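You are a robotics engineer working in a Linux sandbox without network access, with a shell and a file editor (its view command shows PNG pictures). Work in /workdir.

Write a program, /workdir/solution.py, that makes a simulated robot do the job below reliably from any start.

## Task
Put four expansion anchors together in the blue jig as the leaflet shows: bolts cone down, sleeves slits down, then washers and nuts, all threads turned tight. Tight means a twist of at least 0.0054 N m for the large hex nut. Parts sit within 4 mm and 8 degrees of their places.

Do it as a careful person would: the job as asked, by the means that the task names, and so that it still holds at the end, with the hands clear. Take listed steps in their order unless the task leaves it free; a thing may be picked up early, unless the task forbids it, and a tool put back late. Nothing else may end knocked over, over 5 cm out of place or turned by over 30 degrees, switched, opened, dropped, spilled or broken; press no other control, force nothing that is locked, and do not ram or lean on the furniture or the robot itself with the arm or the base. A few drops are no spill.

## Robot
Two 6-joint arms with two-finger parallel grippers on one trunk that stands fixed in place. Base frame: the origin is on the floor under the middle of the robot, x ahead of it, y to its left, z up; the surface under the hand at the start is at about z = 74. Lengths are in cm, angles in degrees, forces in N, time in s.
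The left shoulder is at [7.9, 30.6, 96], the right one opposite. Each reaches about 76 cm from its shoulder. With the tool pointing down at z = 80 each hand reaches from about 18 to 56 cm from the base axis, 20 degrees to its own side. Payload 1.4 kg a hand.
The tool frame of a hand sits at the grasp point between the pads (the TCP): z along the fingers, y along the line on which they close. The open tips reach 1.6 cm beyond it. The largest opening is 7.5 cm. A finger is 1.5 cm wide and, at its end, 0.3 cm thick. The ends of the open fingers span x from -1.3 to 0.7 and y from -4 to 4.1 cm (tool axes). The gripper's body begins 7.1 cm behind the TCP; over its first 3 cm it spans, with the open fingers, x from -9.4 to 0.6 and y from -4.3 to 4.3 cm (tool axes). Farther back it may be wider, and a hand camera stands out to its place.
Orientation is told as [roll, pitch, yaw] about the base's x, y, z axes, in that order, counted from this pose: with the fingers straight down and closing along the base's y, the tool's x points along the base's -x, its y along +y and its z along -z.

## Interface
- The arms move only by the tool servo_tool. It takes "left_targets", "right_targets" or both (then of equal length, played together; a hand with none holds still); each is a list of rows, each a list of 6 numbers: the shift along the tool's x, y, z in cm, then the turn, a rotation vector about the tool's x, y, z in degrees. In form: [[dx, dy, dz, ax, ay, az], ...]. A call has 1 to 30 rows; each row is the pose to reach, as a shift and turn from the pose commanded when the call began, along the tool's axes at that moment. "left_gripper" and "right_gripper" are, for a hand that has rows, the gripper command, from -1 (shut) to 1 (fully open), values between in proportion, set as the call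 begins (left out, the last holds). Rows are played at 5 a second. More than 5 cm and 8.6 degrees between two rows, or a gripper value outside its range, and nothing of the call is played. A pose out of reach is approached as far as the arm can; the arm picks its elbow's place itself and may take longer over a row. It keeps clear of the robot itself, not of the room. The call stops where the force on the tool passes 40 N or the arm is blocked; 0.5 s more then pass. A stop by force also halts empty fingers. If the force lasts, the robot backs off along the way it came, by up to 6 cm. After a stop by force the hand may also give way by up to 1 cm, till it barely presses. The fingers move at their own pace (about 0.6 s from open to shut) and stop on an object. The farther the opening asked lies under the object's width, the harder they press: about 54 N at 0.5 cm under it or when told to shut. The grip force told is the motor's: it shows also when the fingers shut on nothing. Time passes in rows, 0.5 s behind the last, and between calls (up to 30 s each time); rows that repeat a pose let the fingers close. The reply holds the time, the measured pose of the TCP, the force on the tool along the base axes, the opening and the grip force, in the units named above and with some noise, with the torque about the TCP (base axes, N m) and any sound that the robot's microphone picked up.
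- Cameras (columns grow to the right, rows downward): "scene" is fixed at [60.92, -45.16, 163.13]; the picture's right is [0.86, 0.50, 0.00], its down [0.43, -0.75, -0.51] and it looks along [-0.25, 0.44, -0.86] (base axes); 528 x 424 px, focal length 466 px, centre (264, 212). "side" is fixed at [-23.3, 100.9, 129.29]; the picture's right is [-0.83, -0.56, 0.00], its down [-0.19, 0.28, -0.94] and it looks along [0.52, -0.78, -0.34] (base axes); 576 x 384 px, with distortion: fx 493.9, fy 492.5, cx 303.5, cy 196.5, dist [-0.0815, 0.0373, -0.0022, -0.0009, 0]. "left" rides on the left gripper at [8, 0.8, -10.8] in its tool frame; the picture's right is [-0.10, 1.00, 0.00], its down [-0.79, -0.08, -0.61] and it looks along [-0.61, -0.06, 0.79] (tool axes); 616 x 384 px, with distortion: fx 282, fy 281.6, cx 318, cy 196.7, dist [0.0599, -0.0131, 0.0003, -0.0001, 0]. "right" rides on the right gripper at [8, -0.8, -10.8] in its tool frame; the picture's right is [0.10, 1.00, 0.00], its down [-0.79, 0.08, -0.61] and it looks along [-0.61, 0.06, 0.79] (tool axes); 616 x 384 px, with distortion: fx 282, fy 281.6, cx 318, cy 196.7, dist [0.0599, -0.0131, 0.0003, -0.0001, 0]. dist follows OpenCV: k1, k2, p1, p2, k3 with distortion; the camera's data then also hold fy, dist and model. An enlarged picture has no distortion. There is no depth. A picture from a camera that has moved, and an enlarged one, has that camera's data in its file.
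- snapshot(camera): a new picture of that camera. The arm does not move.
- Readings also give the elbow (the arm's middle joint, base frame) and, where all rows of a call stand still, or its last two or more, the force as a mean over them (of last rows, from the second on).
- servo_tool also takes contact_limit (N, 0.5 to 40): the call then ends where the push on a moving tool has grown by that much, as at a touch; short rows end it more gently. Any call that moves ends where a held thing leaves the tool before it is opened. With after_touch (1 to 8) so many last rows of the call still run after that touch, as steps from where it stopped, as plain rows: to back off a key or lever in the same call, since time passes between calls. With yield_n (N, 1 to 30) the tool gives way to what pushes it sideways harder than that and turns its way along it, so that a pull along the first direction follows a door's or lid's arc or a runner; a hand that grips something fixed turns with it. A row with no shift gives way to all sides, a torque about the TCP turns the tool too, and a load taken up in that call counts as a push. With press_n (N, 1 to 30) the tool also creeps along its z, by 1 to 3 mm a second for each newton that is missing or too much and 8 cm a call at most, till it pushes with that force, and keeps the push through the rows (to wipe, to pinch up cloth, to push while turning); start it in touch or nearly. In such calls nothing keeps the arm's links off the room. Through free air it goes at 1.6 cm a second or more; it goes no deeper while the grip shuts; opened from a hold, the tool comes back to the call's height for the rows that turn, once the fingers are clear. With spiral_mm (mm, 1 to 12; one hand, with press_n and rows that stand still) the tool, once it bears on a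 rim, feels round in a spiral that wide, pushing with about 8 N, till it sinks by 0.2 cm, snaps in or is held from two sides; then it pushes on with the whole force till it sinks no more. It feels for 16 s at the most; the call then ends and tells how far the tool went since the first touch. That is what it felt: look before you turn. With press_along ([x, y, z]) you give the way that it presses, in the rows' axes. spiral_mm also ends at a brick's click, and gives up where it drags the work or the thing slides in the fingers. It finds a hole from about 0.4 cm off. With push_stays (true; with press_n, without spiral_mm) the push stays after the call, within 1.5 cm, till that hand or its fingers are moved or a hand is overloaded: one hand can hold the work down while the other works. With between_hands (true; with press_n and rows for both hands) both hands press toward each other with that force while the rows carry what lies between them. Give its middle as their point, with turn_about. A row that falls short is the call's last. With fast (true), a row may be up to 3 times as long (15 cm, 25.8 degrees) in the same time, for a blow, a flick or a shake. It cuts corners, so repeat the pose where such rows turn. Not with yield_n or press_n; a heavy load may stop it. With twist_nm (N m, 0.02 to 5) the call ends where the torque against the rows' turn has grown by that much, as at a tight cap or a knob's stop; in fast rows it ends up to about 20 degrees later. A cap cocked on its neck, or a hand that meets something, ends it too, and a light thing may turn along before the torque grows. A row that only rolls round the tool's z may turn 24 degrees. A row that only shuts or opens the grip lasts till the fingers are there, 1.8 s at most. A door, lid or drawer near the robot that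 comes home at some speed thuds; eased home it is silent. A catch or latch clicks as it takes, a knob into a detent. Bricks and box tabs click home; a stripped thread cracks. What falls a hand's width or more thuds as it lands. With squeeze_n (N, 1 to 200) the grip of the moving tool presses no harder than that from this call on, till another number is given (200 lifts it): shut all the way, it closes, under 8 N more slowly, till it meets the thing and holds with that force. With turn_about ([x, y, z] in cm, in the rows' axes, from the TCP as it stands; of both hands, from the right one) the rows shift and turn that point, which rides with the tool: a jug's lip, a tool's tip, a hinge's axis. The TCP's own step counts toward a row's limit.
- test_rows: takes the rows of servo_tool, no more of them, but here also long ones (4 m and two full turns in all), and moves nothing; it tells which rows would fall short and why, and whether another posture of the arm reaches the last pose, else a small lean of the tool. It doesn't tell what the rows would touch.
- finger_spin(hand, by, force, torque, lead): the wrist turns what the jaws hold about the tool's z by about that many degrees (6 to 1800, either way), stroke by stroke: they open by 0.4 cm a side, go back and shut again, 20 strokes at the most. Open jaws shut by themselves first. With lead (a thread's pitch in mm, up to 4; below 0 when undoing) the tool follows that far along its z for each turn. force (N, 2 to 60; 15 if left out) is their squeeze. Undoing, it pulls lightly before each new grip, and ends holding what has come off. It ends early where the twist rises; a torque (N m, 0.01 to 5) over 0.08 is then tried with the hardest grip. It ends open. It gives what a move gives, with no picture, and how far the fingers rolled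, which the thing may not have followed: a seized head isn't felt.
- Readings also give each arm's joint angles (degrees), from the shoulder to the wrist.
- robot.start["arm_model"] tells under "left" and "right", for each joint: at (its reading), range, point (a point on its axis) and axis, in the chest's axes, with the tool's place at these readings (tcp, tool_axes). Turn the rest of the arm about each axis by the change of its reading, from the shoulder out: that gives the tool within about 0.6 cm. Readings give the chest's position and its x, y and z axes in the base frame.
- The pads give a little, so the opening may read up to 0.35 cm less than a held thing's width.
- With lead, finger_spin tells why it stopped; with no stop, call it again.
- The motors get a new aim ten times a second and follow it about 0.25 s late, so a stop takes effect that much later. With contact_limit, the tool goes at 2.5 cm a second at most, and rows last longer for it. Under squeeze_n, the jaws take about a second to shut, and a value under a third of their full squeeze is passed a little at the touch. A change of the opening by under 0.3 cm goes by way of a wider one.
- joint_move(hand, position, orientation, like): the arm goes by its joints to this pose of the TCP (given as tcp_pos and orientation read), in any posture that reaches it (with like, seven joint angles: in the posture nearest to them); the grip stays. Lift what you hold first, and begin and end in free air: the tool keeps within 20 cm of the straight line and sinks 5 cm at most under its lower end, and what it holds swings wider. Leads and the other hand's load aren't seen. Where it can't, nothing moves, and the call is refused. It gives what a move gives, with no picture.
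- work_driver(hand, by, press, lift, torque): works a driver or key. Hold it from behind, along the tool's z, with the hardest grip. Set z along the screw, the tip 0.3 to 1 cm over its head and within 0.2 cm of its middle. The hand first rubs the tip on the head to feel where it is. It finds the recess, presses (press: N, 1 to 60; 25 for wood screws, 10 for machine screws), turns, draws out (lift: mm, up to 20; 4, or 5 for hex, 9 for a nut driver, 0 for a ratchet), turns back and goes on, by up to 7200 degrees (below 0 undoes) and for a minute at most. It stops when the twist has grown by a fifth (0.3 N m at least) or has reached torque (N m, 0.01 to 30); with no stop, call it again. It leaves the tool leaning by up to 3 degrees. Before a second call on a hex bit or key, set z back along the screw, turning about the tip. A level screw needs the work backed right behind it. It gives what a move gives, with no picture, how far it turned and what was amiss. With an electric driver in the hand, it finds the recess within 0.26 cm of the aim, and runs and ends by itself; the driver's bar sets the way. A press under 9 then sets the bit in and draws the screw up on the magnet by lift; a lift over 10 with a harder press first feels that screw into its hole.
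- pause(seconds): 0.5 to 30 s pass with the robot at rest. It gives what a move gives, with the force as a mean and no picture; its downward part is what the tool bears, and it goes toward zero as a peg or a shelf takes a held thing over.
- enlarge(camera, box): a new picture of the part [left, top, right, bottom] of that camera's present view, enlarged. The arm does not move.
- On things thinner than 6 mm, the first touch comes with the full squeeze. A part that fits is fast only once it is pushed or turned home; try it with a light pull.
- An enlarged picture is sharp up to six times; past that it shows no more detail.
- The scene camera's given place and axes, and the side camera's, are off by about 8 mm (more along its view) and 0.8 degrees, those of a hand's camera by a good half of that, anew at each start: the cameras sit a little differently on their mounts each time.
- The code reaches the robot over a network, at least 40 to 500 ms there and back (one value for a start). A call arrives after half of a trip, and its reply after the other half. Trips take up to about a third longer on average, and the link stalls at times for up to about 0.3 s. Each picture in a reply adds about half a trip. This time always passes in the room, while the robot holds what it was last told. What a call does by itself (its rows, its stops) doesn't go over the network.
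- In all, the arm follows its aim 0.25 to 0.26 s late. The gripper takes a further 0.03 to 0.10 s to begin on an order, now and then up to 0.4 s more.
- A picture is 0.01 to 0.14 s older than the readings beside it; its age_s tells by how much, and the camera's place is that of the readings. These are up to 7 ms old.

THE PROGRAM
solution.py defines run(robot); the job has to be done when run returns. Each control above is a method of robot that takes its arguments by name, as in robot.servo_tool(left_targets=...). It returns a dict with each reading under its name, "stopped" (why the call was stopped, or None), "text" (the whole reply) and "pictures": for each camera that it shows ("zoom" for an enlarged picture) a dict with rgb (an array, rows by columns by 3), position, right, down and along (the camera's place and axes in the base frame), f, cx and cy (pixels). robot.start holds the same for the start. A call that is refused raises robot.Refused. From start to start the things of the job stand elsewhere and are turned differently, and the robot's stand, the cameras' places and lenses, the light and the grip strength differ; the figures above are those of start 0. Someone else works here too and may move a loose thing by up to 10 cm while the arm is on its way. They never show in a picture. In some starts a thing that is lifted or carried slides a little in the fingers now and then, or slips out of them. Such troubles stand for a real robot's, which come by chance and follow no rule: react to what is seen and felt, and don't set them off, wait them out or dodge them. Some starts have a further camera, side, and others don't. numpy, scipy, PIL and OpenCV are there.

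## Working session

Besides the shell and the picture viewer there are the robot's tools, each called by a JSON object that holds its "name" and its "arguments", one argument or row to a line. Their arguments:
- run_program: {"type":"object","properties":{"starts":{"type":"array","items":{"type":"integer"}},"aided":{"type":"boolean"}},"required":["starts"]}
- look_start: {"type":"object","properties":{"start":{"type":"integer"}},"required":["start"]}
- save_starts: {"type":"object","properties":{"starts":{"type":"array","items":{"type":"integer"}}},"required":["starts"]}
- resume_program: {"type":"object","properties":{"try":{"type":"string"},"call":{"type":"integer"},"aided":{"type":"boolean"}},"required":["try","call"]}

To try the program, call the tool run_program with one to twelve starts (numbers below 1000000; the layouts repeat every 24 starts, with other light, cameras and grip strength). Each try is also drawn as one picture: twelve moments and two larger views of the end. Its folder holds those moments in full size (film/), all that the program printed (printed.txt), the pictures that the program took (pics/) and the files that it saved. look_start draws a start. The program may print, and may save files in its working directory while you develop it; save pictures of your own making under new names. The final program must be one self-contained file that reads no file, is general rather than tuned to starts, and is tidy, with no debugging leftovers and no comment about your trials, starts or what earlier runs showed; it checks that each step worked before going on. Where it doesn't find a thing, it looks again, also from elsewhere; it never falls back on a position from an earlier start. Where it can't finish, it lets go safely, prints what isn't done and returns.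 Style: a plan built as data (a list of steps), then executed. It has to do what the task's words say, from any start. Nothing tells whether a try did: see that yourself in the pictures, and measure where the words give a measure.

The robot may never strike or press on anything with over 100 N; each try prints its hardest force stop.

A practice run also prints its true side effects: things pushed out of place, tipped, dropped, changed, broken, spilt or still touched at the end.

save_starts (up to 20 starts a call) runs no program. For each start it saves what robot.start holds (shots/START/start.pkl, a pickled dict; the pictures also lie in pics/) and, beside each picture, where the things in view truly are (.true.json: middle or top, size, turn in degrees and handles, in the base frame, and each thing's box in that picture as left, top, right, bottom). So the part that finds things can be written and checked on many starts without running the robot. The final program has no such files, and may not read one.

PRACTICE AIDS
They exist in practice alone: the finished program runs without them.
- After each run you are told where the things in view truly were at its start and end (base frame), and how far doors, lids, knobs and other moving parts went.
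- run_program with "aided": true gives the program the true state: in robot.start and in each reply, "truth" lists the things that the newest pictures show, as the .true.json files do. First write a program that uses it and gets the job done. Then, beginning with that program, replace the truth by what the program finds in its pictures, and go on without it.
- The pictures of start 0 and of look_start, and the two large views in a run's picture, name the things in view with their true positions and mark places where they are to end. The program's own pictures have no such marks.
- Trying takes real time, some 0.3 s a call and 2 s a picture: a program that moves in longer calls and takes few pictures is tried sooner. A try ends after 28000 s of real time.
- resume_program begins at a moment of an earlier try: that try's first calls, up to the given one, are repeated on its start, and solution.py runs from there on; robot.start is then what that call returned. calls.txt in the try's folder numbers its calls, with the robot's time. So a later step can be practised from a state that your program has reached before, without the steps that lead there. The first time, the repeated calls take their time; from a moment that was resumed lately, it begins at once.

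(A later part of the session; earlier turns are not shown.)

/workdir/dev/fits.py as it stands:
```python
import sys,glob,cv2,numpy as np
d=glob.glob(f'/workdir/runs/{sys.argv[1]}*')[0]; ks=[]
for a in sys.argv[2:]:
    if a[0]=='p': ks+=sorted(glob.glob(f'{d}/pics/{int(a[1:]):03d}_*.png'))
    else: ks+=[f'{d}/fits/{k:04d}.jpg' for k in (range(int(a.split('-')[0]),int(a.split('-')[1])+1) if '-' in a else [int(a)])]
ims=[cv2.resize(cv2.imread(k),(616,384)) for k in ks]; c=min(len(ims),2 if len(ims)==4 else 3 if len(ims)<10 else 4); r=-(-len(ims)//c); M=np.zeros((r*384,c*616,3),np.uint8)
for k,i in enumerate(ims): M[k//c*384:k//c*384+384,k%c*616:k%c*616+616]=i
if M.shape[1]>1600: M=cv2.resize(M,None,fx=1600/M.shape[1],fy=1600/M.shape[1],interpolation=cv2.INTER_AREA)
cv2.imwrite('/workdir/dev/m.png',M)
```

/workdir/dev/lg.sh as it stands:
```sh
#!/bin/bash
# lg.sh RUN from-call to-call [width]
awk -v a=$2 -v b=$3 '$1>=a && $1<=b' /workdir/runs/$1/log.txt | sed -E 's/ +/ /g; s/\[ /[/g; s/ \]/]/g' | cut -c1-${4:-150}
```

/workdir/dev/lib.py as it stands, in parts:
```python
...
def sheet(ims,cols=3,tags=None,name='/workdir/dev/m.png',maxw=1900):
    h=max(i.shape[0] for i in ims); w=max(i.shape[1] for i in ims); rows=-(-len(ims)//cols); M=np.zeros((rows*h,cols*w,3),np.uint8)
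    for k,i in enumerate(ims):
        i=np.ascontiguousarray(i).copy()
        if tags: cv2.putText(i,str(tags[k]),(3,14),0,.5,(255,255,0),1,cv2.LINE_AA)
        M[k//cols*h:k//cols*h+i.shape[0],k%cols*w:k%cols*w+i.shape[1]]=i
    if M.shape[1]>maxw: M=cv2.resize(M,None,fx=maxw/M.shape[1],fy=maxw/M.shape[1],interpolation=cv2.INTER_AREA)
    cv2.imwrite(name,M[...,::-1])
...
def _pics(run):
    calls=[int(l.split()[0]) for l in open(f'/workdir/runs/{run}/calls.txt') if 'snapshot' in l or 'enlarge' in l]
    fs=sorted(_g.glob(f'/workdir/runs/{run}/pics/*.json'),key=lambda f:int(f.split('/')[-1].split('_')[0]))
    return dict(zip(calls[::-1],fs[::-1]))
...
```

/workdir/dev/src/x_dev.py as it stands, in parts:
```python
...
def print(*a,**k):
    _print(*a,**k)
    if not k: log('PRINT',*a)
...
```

```bash
cd /workdir; bash dev/lg.sh 022_start27 572 668 190
```

```text
 572 1327s fit#181 read_nut<tighten 0.81 n138 at [30.72 1.13 82.95] yaw 3 tilt 0.2 s0.49
 572 1327s fit#182 read_nut<tighten 0.86 n138 at [30.74 1.14 82.92] yaw 3 tilt 0.1 s0.49
 572 1327s fit#183 read_nut<tighten 0.87 n138 at [30.75 1.14 82.89] yaw 3 tilt 0.1 s0.49
 572 1327s tip_depth -> 0.08
 572 1327s ===== step 20 ('fit', 'nut', 3) real 2834 cpu 137
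 572 1327s pick nut@[56.06 15.49 74.51] 3
 572 1327s choose -> grasp(left [55.49 15.67 75.88]h-17l20 gap 3.5 cost 0.6)
 572 1327s fly left [55.49 15.67 80.68]h-17l20 3.50
 574 1333s fit#184 examine<find_part 0.87 n138 at [55.97 15.67 74.06] yaw 13 tilt 0.1 s0.47
 574 1333s choose -> grasp(left [55.4 15.85 75.93]h-17l20 gap 3.5 cost 0.3)
 575 1337s . line<descend 4 to [55.4 15.85 78.73] off [0.17 0.02 0.4] 0.6deg F [-0.4 -0.6 -0.1] g3.52 
 576 1338s . line<descend 3 to [55.4 15.85 77.63] off [0.12 -0.02 0.32] 0.6deg F [0.1 -0.1 0.8] g3.52 
 577 1338s fit#185 examine<pick 0.88 n138 at [56.07 15.72 73.99] yaw 13 tilt 0.0 s0.52
 578 1340s . line<descend 3 to [55.5 15.9 76.96] off [0.03 -0.07 -0.05] 0.5deg F [-0.6 0.6 0.6] g3.52 
 579 1342s . line<descend 2 to [55.5 15.9 76.31] off [0.09 -0.07 0.11] 0.6deg F [-0.1 0.4 -0.2] g3.52 
 580 1343s . line<descend 2 to [55.5 15.9 75.86] off [-0.01 -0. 0.08] 0.6deg F [-0.6 0.7 1.4] g3.52 
 581 1345s grip 0.0 -> 1.81 at [55.49 15.86 75.86] lag [-0.25 0.07 -0.48]
 582 1347s . line<pick 4 to [55.5 15.9 78.86] off [-0.3 0.09 -0.9] 0.5deg F [-1.6 1.5 -0.9] g1.81 
 582 1347s put left 3
 582 1347s fly left [30.26 7.94 88.75]h-15l20 None
 584 1351s fit#186 refit<see 0.92 n145 at [31.03 -2.29 77.35] yaw 90 tilt 0.6 s0.50
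 585 1351s fit#187 held_fit<feel 0.94 n99 at [30.77 7.8 86.67] yaw 14 tilt 0.8 s0.46
 585 1351s felt True shift [-0.09 0.01 -0.03] turn [0.27 0.62 0.42] at [0.01 0.01 2.01]
 586 1351s fit#188 bolt_end<aim 0.94 n34 at [31.24 7.56 74.71] yaw 90 tilt 0.6 s0.69
 586 1351s aim -> ([30.47 7.77 85.6]h-15l21, [31.03 -2.29 77.35]h-90l0)
 587 1355s . line<descend 3 to [30.47 7.77 87.4] off [-0.16 0.06 0.01] 0.4deg F [0.6 0.1 0.7] g1.81 
 588 1356s . line<descend 3 to [30.47 7.77 86.65] off [0.08 -0.11 0.11] 0.3deg F [0.6 0.3 0.6] g1.81 
 589 1358s . line<descend 3 to [30.47 7.77 85.9] off [-0.02 0.02 0.11] 0.3deg F [0.8 -0.7 0.3] g1.81 
 590 1360s . line<lower 4 to [30.47 7.77 84.8] off [-0.09 0.01 0.88] 0.4deg F [-1.6 0.6 10.6] g1.81 
 590 1360s lower -> -0.08
 591 1364s . start_thread<put 16 to [31.63 8.09 84.8] off [-0.17 0.01 0.74] 0.4deg F [-0.6 0.5 4.9] g1.81 
 592 1367s . line<start_thread 9 to [31.63 8.09 87.3] off [-0.2 0.09 -0.68] 0.7deg F [0.7 -0.9 -1.1] g1.81 
 593 1367s search 0.13 [30.85 7.53 82.48]
 593 1367s search 0.29 [30.81 7.77 83.5]
 594 1370s . line<lower 6 to [31.63 8.09 85.4] off [-0.13 0.02 0.2] 0.4deg F [-0.1 -0.1 3.8] g1.81 
 594 1370s lower -> 0.00
 594 1370s start_thread -> True
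 594 1370s release left
 595 1371s grip 3.3 -> 3.31 at [31.69 8.09 85.35] lag [0.04 0. -0.13]
 596 1373s . line<release 4 to [31.69 8.09 88.89] off [-0.08 0.13 -0.39] 0.3deg F [-0.5 0.2 -0.5] g3.31 
 596 1373s ===== step 21 ('tighten', 3) real 2972 cpu 142
 596 1373s tighten 3
 596 1373s fly left [30.76 7.53 88.02]h18l-0 3.80
 598 1379s fit#189 refit<see 1.00 n119 at [31.11 -2.06 77.15] yaw 90 tilt 0.2 s0.45
 599 1379s fit#190 read_nut<tighten 0.89 n132 at [31.03 7.81 83.73] yaw 14 tilt 0.1 s0.50
 599 1379s fit#191 read_nut<tighten 0.89 n132 at [31.04 7.82 83.7] yaw 14 tilt 0.0 s0.50
 599 1379s fit#192 read_nut<tighten 0.87 n132 at [31.07 7.82 83.66] yaw 14 tilt 0.1 s0.50
 599 1379s tip_depth -> 0.26
 600 1383s . line<descend 5 to [30.85 7.64 86.8] off [-0.12 -0.19 -0.2] 0.7deg F [0.5 -0.8 0.2] g3.80 
 601 1384s . line<descend 3 to [30.85 7.64 85.5] off [0.15 -0.13 0.16] 0.5deg F [-0.9 0. 0.5] g3.80 
 602 1386s . line<descend 3 to [30.85 7.64 84.6] off [-0. -0.01 0.24] 0.5deg F [-0.7 -0.3 0.7] g3.80 
 603 1391s . stroke<tighten 14 to [31.2 8. 84.6] off [-0.11 -0.19 0.14] 0.3deg F [0. 0. 1.6] g1.80 Tz0.01 
 604 1395s . tighten<attempt 13 to [30.86 7.63 84.6] off [-0.15 0.16 -0.14] 0.7deg F [-0.4 -0.2 -0.1] g3.81 Tz-0.02 
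 605 1400s . stroke<tighten 14 to [31.2 8. 84.6] off [0.03 -0.27 -0.15] 0.5deg F [-0.4 -1.8 0.7] g1.82 Tz0.01 
 606 1404s . tighten<attempt 13 to [30.86 7.63 84.6] off [-0.01 0.04 -0.2] 0.6deg F [0.5 0.4 -1.1] g3.84 Tz-0.02 
 607 1409s . stroke<tighten 14 to [31.2 8. 84.6] off [-0.01 -0.24 -0.13] 0.2deg F [1.2 -1.1 0.1] g1.83 Tz0.00 
 608 1413s . tighten<attempt 13 to [30.86 7.63 84.6] off [0.13 0.06 -0.11] 0.6deg F [0.7 0. 0.2] g3.84 Tz0.00 
 609 1418s . stroke<tighten 14 to [31.2 8. 84.6] off [-0.11 -0.16 -0.15] 0.4deg F [-1.3 -0.7 0.7] g1.84 Tz-0.03 
 610 1422s . tighten<attempt 13 to [30.86 7.63 84.6] off [-0.06 -0.07 -0.04] 0.4deg F [0.1 -0.9 0.4] g3.85 Tz0.02 
 611 1427s . stroke<tighten 14 to [31.2 8. 84.6] off [-0.04 -0.08 -0.08] 0.3deg F [-0.1 -0.3 -0.4] g1.81 Tz-0.04 
 612 1431s . tighten<attempt 13 to [30.86 7.63 84.6] off [-0.02 0.02 -0.02] 0.5deg F [0.2 -0.1 1.] g3.79 Tz-0.02 
 613 1436s . stroke<tighten 14 to [31.2 8. 84.6] off [-0.18 -0.23 -0.07] 0.3deg F [1. 1.2 0.7] g1.83 Tz-0.02 
 614 1440s . tighten<attempt 13 to [30.86 7.63 84.6] off [0.11 -0.05 -0.13] 0.6deg F [-0.9 0.5 -0.5] g3.80 Tz0.01 
 615 1445s . stroke<tighten 14 to [31.2 8. 84.6] off [-0.15 -0.14 -0.16] 0.3deg F [-0.2 -0.1 0.1] g1.80 Tz0.01 
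 616 1449s . tighten<attempt 13 to [30.86 7.63 84.6] off [-0.08 0.05 0.11] 0.6deg F [-0.1 0.1 -1.] g3.82 Tz0.01 
 617 1454s . stroke<tighten 14 to [31.2 8. 84.6] off [-0.12 -0.19 0.05] 0.3deg F [-0.5 0. 2.2] g1.81 Tz0.03 
 618 1458s . tighten<attempt 13 to [30.86 7.63 84.6] off [-0.04 -0.08 0.13] 0.7deg F [-0.4 -0.3 0.5] g3.81 Tz0.01 
 619 1463s . stroke<tighten 14 to [31.2 8. 84.6] off [-0.13 -0.12 0.08] 0.2deg F [1.2 -1.1 -0.3] g1.80 Tz-0.01 
 620 1467s . tighten<attempt 13 to [30.86 7.63 84.6] off [0.11 0.02 -0.04] 0.6deg F [-0.3 -0.3 -0.2] g3.80 Tz-0.01 
 621 1472s . stroke<tighten 14 to [31.2 8. 84.6] off [-0.17 -0.19 -0.08] 0.0deg F [0. -0.8 -0.4] g1.82 Tz0.03 
 622 1477s . tighten<attempt 13 to [30.86 7.63 84.6] off [-0.08 0.03 0.] 0.7deg F [-0.5 -0.7 0.5] g3.82 Tz-0.01 
 623 1481s . stroke<tighten 14 to [31.2 8. 84.6] off [-0.04 -0.14 0.02] 0.2deg F [1.6 -1.7 1.] g1.81 Tz0.01 
 624 1486s . tighten<attempt 13 to [30.86 7.63 84.6] off [0.01 -0.05 -0.07] 0.6deg F [-1.7 0.1 0.2] g3.79 Tz0.02 
 625 1488s . line<tighten 5 to [30.87 7.58 87.73] off [-0.07 0.09 -0.08] 0.3deg F [0.2 -0.1 0.1] g3.79 
 626 1488s fit#193 read_nut<tighten 0.91 n138 at [30.97 7.87 82.98] yaw 18 tilt 0.1 s0.47
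 626 1488s fit#194 read_nut<tighten 0.90 n138 at [30.98 7.88 82.95] yaw 18 tilt 0.0 s0.47
 626 1488s fit#195 read_nut<tighten 0.89 n138 at [30.99 7.89 82.93] yaw 18 tilt 0.1 s0.47
 626 1488s tip_depth -> 0.08
 627 1490s . line<descend 3 to [30.8 7.68 86.8] off [0.08 0.04 0.34] 0.7deg F [-0.5 0.6 0.] g3.79 
 628 1492s . line<descend 4 to [30.8 7.68 85.5] off [-0. 0.05 0.13] 0.7deg F [-0.3 0.4 0.2] g3.79 
 629 1493s . line<descend 3 to [30.8 7.68 84.6] off [0.03 -0.01 0.08] 0.7deg F [0.5 -0.2 0.] g3.79 
 630 1498s . stroke<tighten 14 to [31.14 8.05 84.6] off [-0.06 -0.17 0.02] 0.6deg F [-0.7 -1.4 0.4] g1.80 Tz0.01 
 631 1502s . tighten<attempt 13 to [30.8 7.68 84.6] off [-0.1 0.05 -0.39] 0.7deg F [-0.1 -1. -0.1] g3.79 Tz-0.01 
 632 1505s [servo_tool] stopped in row 6 (left hand): the torque grew by the amount asked; the commanded pose is now the measured one stopped in row 6 (left hand): the torque grew by the amo
 632 1505s . stroke<tighten 14 to [31.14 8.05 84.6] off [-0.57 -0.65 -0.44] 172.7deg F [-0.8 1.1 0.8] g2.18 Tz-0.01 STOPPED
 633 1506s . line<relax 2 to [30.57 7.4 84.16] off [0.02 -0.02 0.01] 0.1deg F [-0.2 0. 2.3] g2.18 
 634 1508s grip 3.8 -> 3.76 at [30.77 7.34 84.09] lag [0. 0. 0.]
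 635 1510s . line<tighten 5 to [30.77 7.34 87.29] off [0.09 -0.1 -0.18] 0.5deg F [1.3 -0.2 0.4] g3.76 
 636 1510s fit#196 read_nut<tighten 0.91 n138 at [30.95 7.82 82.95] yaw 17 tilt 0.2 s0.46
 636 1510s fit#197 read_nut<tighten 0.91 n138 at [30.97 7.83 82.93] yaw 17 tilt 0.1 s0.46
 636 1510s fit#198 read_nut<tighten 0.93 n138 at [30.98 7.84 82.9] yaw 17 tilt 0.0 s0.46
 636 1510s tip_depth -> 0.08
 636 1510s ===== step 22 ('return_jig',) real 3407 cpu 147
 636 1510s slide function
 636 1510s fly left [31.11 -1.6 86.7]h-90l-0 7.50
 638 1518s fit#199 refit<see 0.97 n98 at [30.55 -2.38 77.31] yaw 90 tilt 0.1 s0.51
 639 1521s . line<slide 4 to [30.55 -1.92 81.61] off [0.43 -0.14 0.04] 1.0deg F [0.2 1. -0.1] g7.45 
 640 1522s . line<descend 4 to [30.55 -1.92 80.11] off [0.34 -0.18 0.19] 1.1deg F [-0.2 -0.1 0.2] g7.45 
 641 1524s . line<descend 4 to [30.55 -1.92 78.61] off [0.2 -0.02 -0.02] 1.1deg F [0. 0.4 0.1] g7.45 
 642 1526s . line<descend 3 to [30.55 -1.92 77.61] off [0.13 0.01 0.09] 1.1deg F [-0.8 -1.1 0.3] g7.45 
 643 1527s grip 0.0 -> 4.98 at [30.59 -1.83 77.47] lag [-0.42 0.11 -0.15]
 644 1530s . line<drag 6 to [30.59 -1.83 81.97] off [-0.06 0.07 -4.3] 0.3deg F [2.3 -0.6 -18.2] g4.98 
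 645 1533s . drag<slide 12 to [32.21 2.35 81.97] off [-1. -2.76 -4.27] 4.6deg F [-1.5 -8.7 -18.] g4.98 
 646 1536s . drag<slide 12 to [34.14 8.76 81.97] off [-1.07 -2.52 -4.28] 5.8deg F [-0.8 -6.4 -21.9] g4.98 
 647 1540s . drag<slide 12 to [36.28 13.58 81.97] off [-1.43 -2.14 -4.25] 6.1deg F [-1. -3.8 -23.5] g4.98 
 648 1543s . drag<slide 12 to [39. 17.43 81.97] off [-2.03 -1.86 -4.2] 6.5deg F [-1.2 -3.2 -22.7] g4.98 
 649 1546s . drag<slide 10 to [41.49 20.48 81.97] off [-2.68 -2.27 -4.13] 7.8deg F [-3.6 -5.6 -20.6] g4.98 
 650 1547s . drag<slide 2 to [42.08 20.65 81.97] off [-3.19 -2.43 -4.1] 8.5deg F [-6.6 -5.1 -20.2] g4.98 
 651 1549s . drag<slide 2 to [42.63 20.82 81.97] off [-3.45 -2.39 -4.07] 9.0deg F [-5.7 -4.6 -20.2] g4.98 
 652 1552s . line<drag 10 to [39.14 18.41 77.47] off [-0.5 -0.33 0.03] 1.5deg F [-3.1 -0.1 2.4] g4.98 
 653 1554s grip 7.5 -> 7.50 at [38.6 18.05 77.51] lag [-0.42 0.11 -0.15]
 654 1556s . line<slide 8 to [38.6 18.05 86.51] off [-0.3 0.29 -0.44] 0.7deg F [0. 0. -1.8] g7.50 
 655 1556s fit#200 refit<see 0.99 n78 at [38.55 17.3 77.3] yaw 94 tilt 0.0 s0.39
 655 1556s ===== step 23 ('inspect',) real 3567 cpu 150
 655 1556s fly left [39.75 7.15 91.64]h-34l-0 0.40
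 658 1561s fit#201 read_nut<inspect 0.94 n138 at [38.94 7.49 82.96] yaw 43 tilt 0.3 s0.53
 658 1561s fit#202 read_nut<inspect 0.94 n138 at [38.96 7.48 82.93] yaw 43 tilt 0.4 s0.53
 658 1561s fit#203 read_nut<inspect 0.92 n138 at [38.96 7.47 82.9] yaw 43 tilt 0.6 s0.53
 658 1561s tip_depth -> 0.08
 658 1561s fly left [39.27 13.79 91.64]h-26l-0 0.40
 661 1565s fit#204 read_nut<inspect 0.91 n138 at [38.6 14.08 82.96] yaw 47 tilt 0.1 s0.53
 661 1565s fit#205 read_nut<inspect 0.90 n138 at [38.6 14.07 82.93] yaw 47 tilt 0.2 s0.53
 661 1565s fit#206 read_nut<inspect 0.89 n138 at [38.61 14.06 82.9] yaw 47 tilt 0.2 s0.53
 661 1565s tip_depth -> 0.10
 661 1565s fly left [38.78 20.45 91.64]h-16l-0 0.40
 664 1569s fit#207 read_nut<inspect 0.84 n138 at [38.22 20.85 83.] yaw 7 tilt 0.2 s0.50
 664 1569s fit#208 read_nut<inspect 0.84 n138 at [38.23 20.85 82.96] yaw 7 tilt 0.2 s0.50
 664 1569s fit#209 read_nut<inspect 0.84 n138 at [38.25 20.84 82.93] yaw 7 tilt 0.2 s0.50
 664 1569s tip_depth -> 0.10
 664 1569s fly left [38.29 27.13 91.64]h-5l-0 0.40
 667 1573s fit#210 read_nut<inspect 0.80 n138 at [37.88 27.7 83.02] yaw 21 tilt 0.2 s0.49
 667 1573s fit#211 read_nut<inspect 0.83 n138 at [37.89 27.7 82.99] yaw 21 tilt 0.2 s0.49
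 667 1573s fit#212 read_nut<inspect 0.84 n138 at [37.91 27.69 82.95] yaw 21 tilt 0.2 s0.49
 667 1573s tip_depth -> 0.08
 667 1573s ===== step 99 ('withdraw',) real 3609 cpu 153
 667 1573s fly left [28. 39. 98.]h20l-0
 668 1578s PRINT All four anchors are together and tight.
 668 1578s PRINT calls 668 sim 1578 real 3613 cpu 153
```

```bash
cd /workdir; python3 dev/fits.py 022_start27 188 190 193 196 201 204 207 210 178; cat runs/022_start27/printed.txt | head; grep -n "washer\|slide_on\|seated\|felt" runs/022_start27/log.txt | cut -c1-170 | tail -32
```

```text
fit sleeve 3: the jig was not seen where it had been
fit nut 1: the fingers shut to 2.00 cm on the nut
All four anchors are together and tight.
calls 668 sim 1578 real 3613 cpu 153
408: 275   582s ===== step 10 ('fit', 'washer', 0) real 998 cpu 80
409: 275   582s pick washer@[ 49.97 -20.91  75.38] 0
427: 288   608s  felt True shift [-0.17 -0.   -0.38] turn [-0.27 -0.18  0.  ] at [-0.51 -0.    0.96]
437: 294   618s  slide_on -> True
441: 297   622s  fit#110 bolt_end<seated 0.88 n32 at [ 30.69 -11.83  74.59] yaw 91 tilt 0.1 s0.34
442: 297   622s  fit#111 seated<put 0.89 n54 at [ 30.78 -11.94  82.36] yaw -0 tilt 0.0 s0.43
443: 297   622s  seated -> True
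444: 297   622s ===== step 11 ('fit', 'washer', 1) real 1063 cpu 86
445: 297   622s pick washer@[ 50.09 -16.27  75.38] 1
463: 310   646s  felt True shift [-0.12 -0.   -0.26] turn [ 0.39 -0.36  0.  ] at [-0.4  -0.    1.13]
473: 316   656s  slide_on -> True
477: 319   660s  fit#118 bolt_end<seated 0.84 n32 at [30.61 -5.34 74.79] yaw 91 tilt 0.0 s0.30
478: 319   660s  fit#119 seated<put 0.94 n51 at [30.54 -5.37 82.55] yaw 0 tilt 0.0 s0.37
479: 319   660s  seated -> True
480: 319   660s ===== step 12 ('fit', 'washer', 2) real 1123 cpu 92
481: 319   660s pick washer@[ 50.29 -11.7   75.38] 2
499: 332   687s  felt True shift [-0.04 -0.   -0.07] turn [ 0.06 -0.02  0.  ] at [-0.33 -0.    1.26]
509: 338   697s  slide_on -> True
513: 341   701s  fit#126 bolt_end<seated 0.97 n32 at [30.69  1.08 74.66] yaw 91 tilt 0.4 s0.45
514: 341   701s  fit#127 seated<put 0.72 n53 at [30.85  1.13 82.42] yaw 0 tilt 0.0 s0.40
515: 341   701s  seated -> True
516: 341   701s ===== step 13 ('fit', 'washer', 3) real 1190 cpu 98
517: 341   701s pick washer@[50.46 -7.02 75.38] 3
535: 354   728s  felt True shift [-0.2   0.01 -0.18] turn [ 0.08 -0.51 -0.02] at [-0.56  0.01  1.21]
545: 360   738s  slide_on -> True
549: 363   742s  fit#134 bolt_end<seated 0.94 n32 at [30.46  7.84 74.72] yaw 91 tilt 0.4 s0.51
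550: 363   742s  fit#135 seated<put 0.59 n51 at [30.51  7.91 82.49] yaw -0 tilt 0.0 s0.42
551: 363   742s  seated -> True
570: 377   771s  felt True shift [-0.04 -0.   -0.01] turn [0.13 0.43 0.12] at [ 0.33 -0.    1.85]
674: 454   978s  felt True shift [ 0.04 -0.   -0.03] turn [0.16 0.23 0.13] at [ 0.32 -0.    1.84]
763: 519  1167s  felt True shift [-0.12  0.01 -0.11] turn [-0.02 -0.25  0.27] at [-0.08  0.01  2.  ]
853: 585  1351s  felt True shift [-0.09  0.01 -0.03] turn [0.27 0.62 0.42] at [0.01 0.01 2.01]
```

View /workdir/dev/m.png

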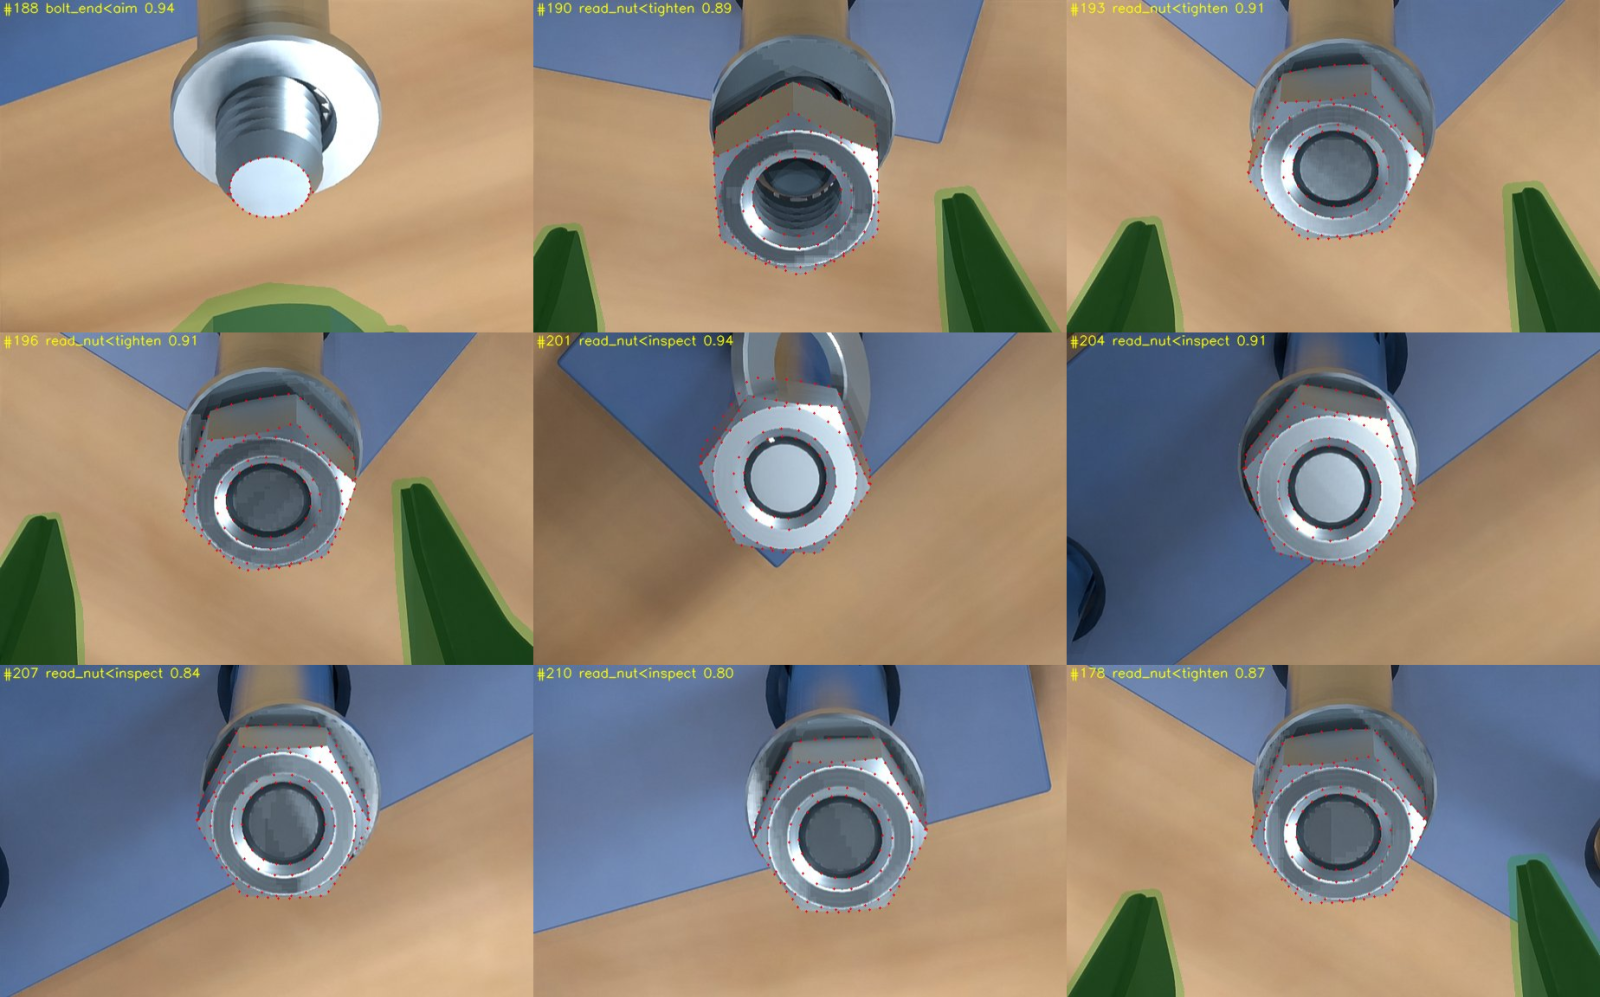

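```bash
cd /workdir; cat > /tmp/a.py <<'E'
exec(open('/workdir/dev/lib.py').read())
run='022_start27'
P=_pics(run)
ks=[k for k in sorted(P) if k>=626 and k<=661]
print(ks)
ims=[cv2.imread(P[k][:-4]+'png')[...,::-1] for k in ks]
sheet(ims,3,ks)
E
python3 /tmp/a.py; grep -n "twist\|torque grew\|stroke<" runs/022_start2[78]/log.txt | grep -v "g1\.[78]" | cut -c1-220; tail -40 runs/022_start27/calls.txt | cut -c1-200
```

```text
[626, 636, 638, 655, 657, 658, 660, 661]
runs/022_start27/log.txt:631: 425   926s  [servo_tool] stopped in row 2 (right hand): the torque grew by the amount asked; the commanded pose is now the measured one stopped in row 2 (right hand): the torque grew by the 
runs/022_start27/log.txt:632: 425   926s  . stroke<tighten 14 to [ 30.48 -11.84  84.69] off [ 0.63 -0.55 -0.2 ] 179.6deg F [0.  0.1 0.3] g2.00 Tz0.02 STOPPED
runs/022_start27/log.txt:705: 474  1026s  . stroke<tighten 14 to [30.44 -5.21 84.78] off [-0.21  0.01 -0.13] 0.5deg F [-0.2 -0.2 -0.2] g2.19 Tz0.04 
runs/022_start27/log.txt:707: 476  1035s  . stroke<tighten 14 to [30.44 -5.21 84.78] off [ 0.08  0.   -0.21] 0.1deg F [ 0.1  0.9 -0.3] g2.06 Tz-0.03 
runs/022_start27/log.txt:709: 478  1044s  . stroke<tighten 14 to [30.44 -5.21 84.78] off [ 0.03 -0.02 -0.19] 0.2deg F [1.4 0.7 0.1] g2.02 Tz-0.02 
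runs/022_start27/log.txt:711: 480  1053s  . stroke<tighten 14 to [30.44 -5.21 84.78] off [ 0.07  0.06 -0.13] 0.1deg F [ 1.2  1.8 -0.8] g2.06 Tz-0.02 
runs/022_start27/log.txt:713: 482  1062s  . stroke<tighten 14 to [30.44 -5.21 84.78] off [ 0.09 -0.04 -0.12] 0.1deg F [0.9 0.2 0. ] g2.05 Tz-0.01 
runs/022_start27/log.txt:715: 484  1071s  . stroke<tighten 14 to [30.44 -5.21 84.78] off [ 0.09  0.04 -0.05] 0.2deg F [ 1.   0.5 -0.2] g2.05 Tz0.03 
runs/022_start27/log.txt:717: 486  1080s  . stroke<tighten 14 to [30.44 -5.21 84.78] off [ 0.02  0.06 -0.12] 0.2deg F [0.9 0.3 2.2] g2.04 Tz-0.01 
runs/022_start27/log.txt:719: 488  1089s  . stroke<tighten 14 to [30.44 -5.21 84.78] off [-0.01  0.16 -0.05] 0.1deg F [0.8 1.2 1.2] g2.04 Tz-0.06 
runs/022_start27/log.txt:721: 490  1098s  . stroke<tighten 14 to [30.44 -5.21 84.78] off [ 0.03  0.07 -0.01] 0.3deg F [-0.1  1.1  0.2] g2.03 Tz0.01 
runs/022_start27/log.txt:723: 492  1107s  . stroke<tighten 14 to [30.44 -5.21 84.78] off [-0.02  0.06  0.09] 0.4deg F [0.6 0.6 2.7] g2.06 Tz0.03 
runs/022_start27/log.txt:735: 501  1131s  [servo_tool] stopped in row 6 (right hand): the torque grew by the amount asked; the commanded pose is now the measured one stopped in row 6 (right hand): the torque grew by the 
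runs/022_start27/log.txt:826: 568  1322s  [servo_tool] stopped in row 6 (left hand): the torque grew by the amount asked; the commanded pose is now the measured one stopped in row 6 (left hand): the torque grew by the am
runs/022_start27/log.txt:914: 632  1505s  [servo_tool] stopped in row 6 (left hand): the torque grew by the amount asked; the commanded pose is now the measured one stopped in row 6 (left hand): the torque grew by the am
runs/022_start27/log.txt:915: 632  1505s  . stroke<tighten 14 to [31.14  8.05 84.6 ] off [-0.57 -0.65 -0.44] 172.7deg F [-0.8  1.1  0.8] g2.18 Tz-0.01 STOPPED
runs/022_start28/log.txt:703: 478   889s  [servo_tool] stopped in row 6 (right hand): the torque grew by the amount asked; the commanded pose is now the measured one stopped in row 6 (right hand): the torque grew by the 
runs/022_start28/log.txt:817: 562  1102s  [servo_tool] stopped in row 6 (right hand): the torque grew by the amount asked; the commanded pose is now the measured one stopped in row 6 (right hand): the torque grew by the 
runs/022_start28/log.txt:905: 626  1272s  [servo_tool] stopped in row 6 (right hand): the torque grew by the amount asked; the commanded pose is now the measured one stopped in row 6 (right hand): the torque grew by the 
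runs/022_start28/log.txt:994: 693  1455s  [servo_tool] stopped in row 6 (left hand): the torque grew by the amount asked; the commanded pose is now the measured one stopped in row 6 (left hand): the torque grew by the am
629 1493.4 s servo_tool
630 1498.0 s servo_tool
631 1502.4 s servo_tool
632 1504.8 s servo_tool
633 1506.1 s servo_tool
634 1508.0 s servo_tool
635 1510.0 s servo_tool
636 1510.3 s enlarge
637 1518.1 s servo_tool
638 1518.5 s snapshot
639 1520.6 s servo_tool
640 1522.3 s servo_tool
641 1524.0 s servo_tool
642 1525.5 s servo_tool
643 1527.4 s servo_tool
644 1529.5 s servo_tool
645 1532.9 s servo_tool
646 1536.3 s servo_tool
647 1539.8 s servo_tool
648 1543.2 s servo_tool
649 1546.1 s servo_tool
650 1547.4 s servo_tool
651 1548.7 s servo_tool
652 1551.7 s servo_tool
653 1554.0 s servo_tool
654 1556.5 s servo_tool
655 1556.9 s snapshot
656 1560.8 s servo_tool
657 1561.1 s snapshot
658 1561.7 s enlarge
659 1564.7 s servo_tool
660 1565.1 s snapshot
661 1565.7 s enlarge
662 1568.9 s servo_tool
663 1569.3 s snapshot
664 1569.9 s enlarge
665 1573.1 s servo_tool
666 1573.5 s snapshot
667 1574.0 s enlarge
668 1578.0 s servo_tool
```

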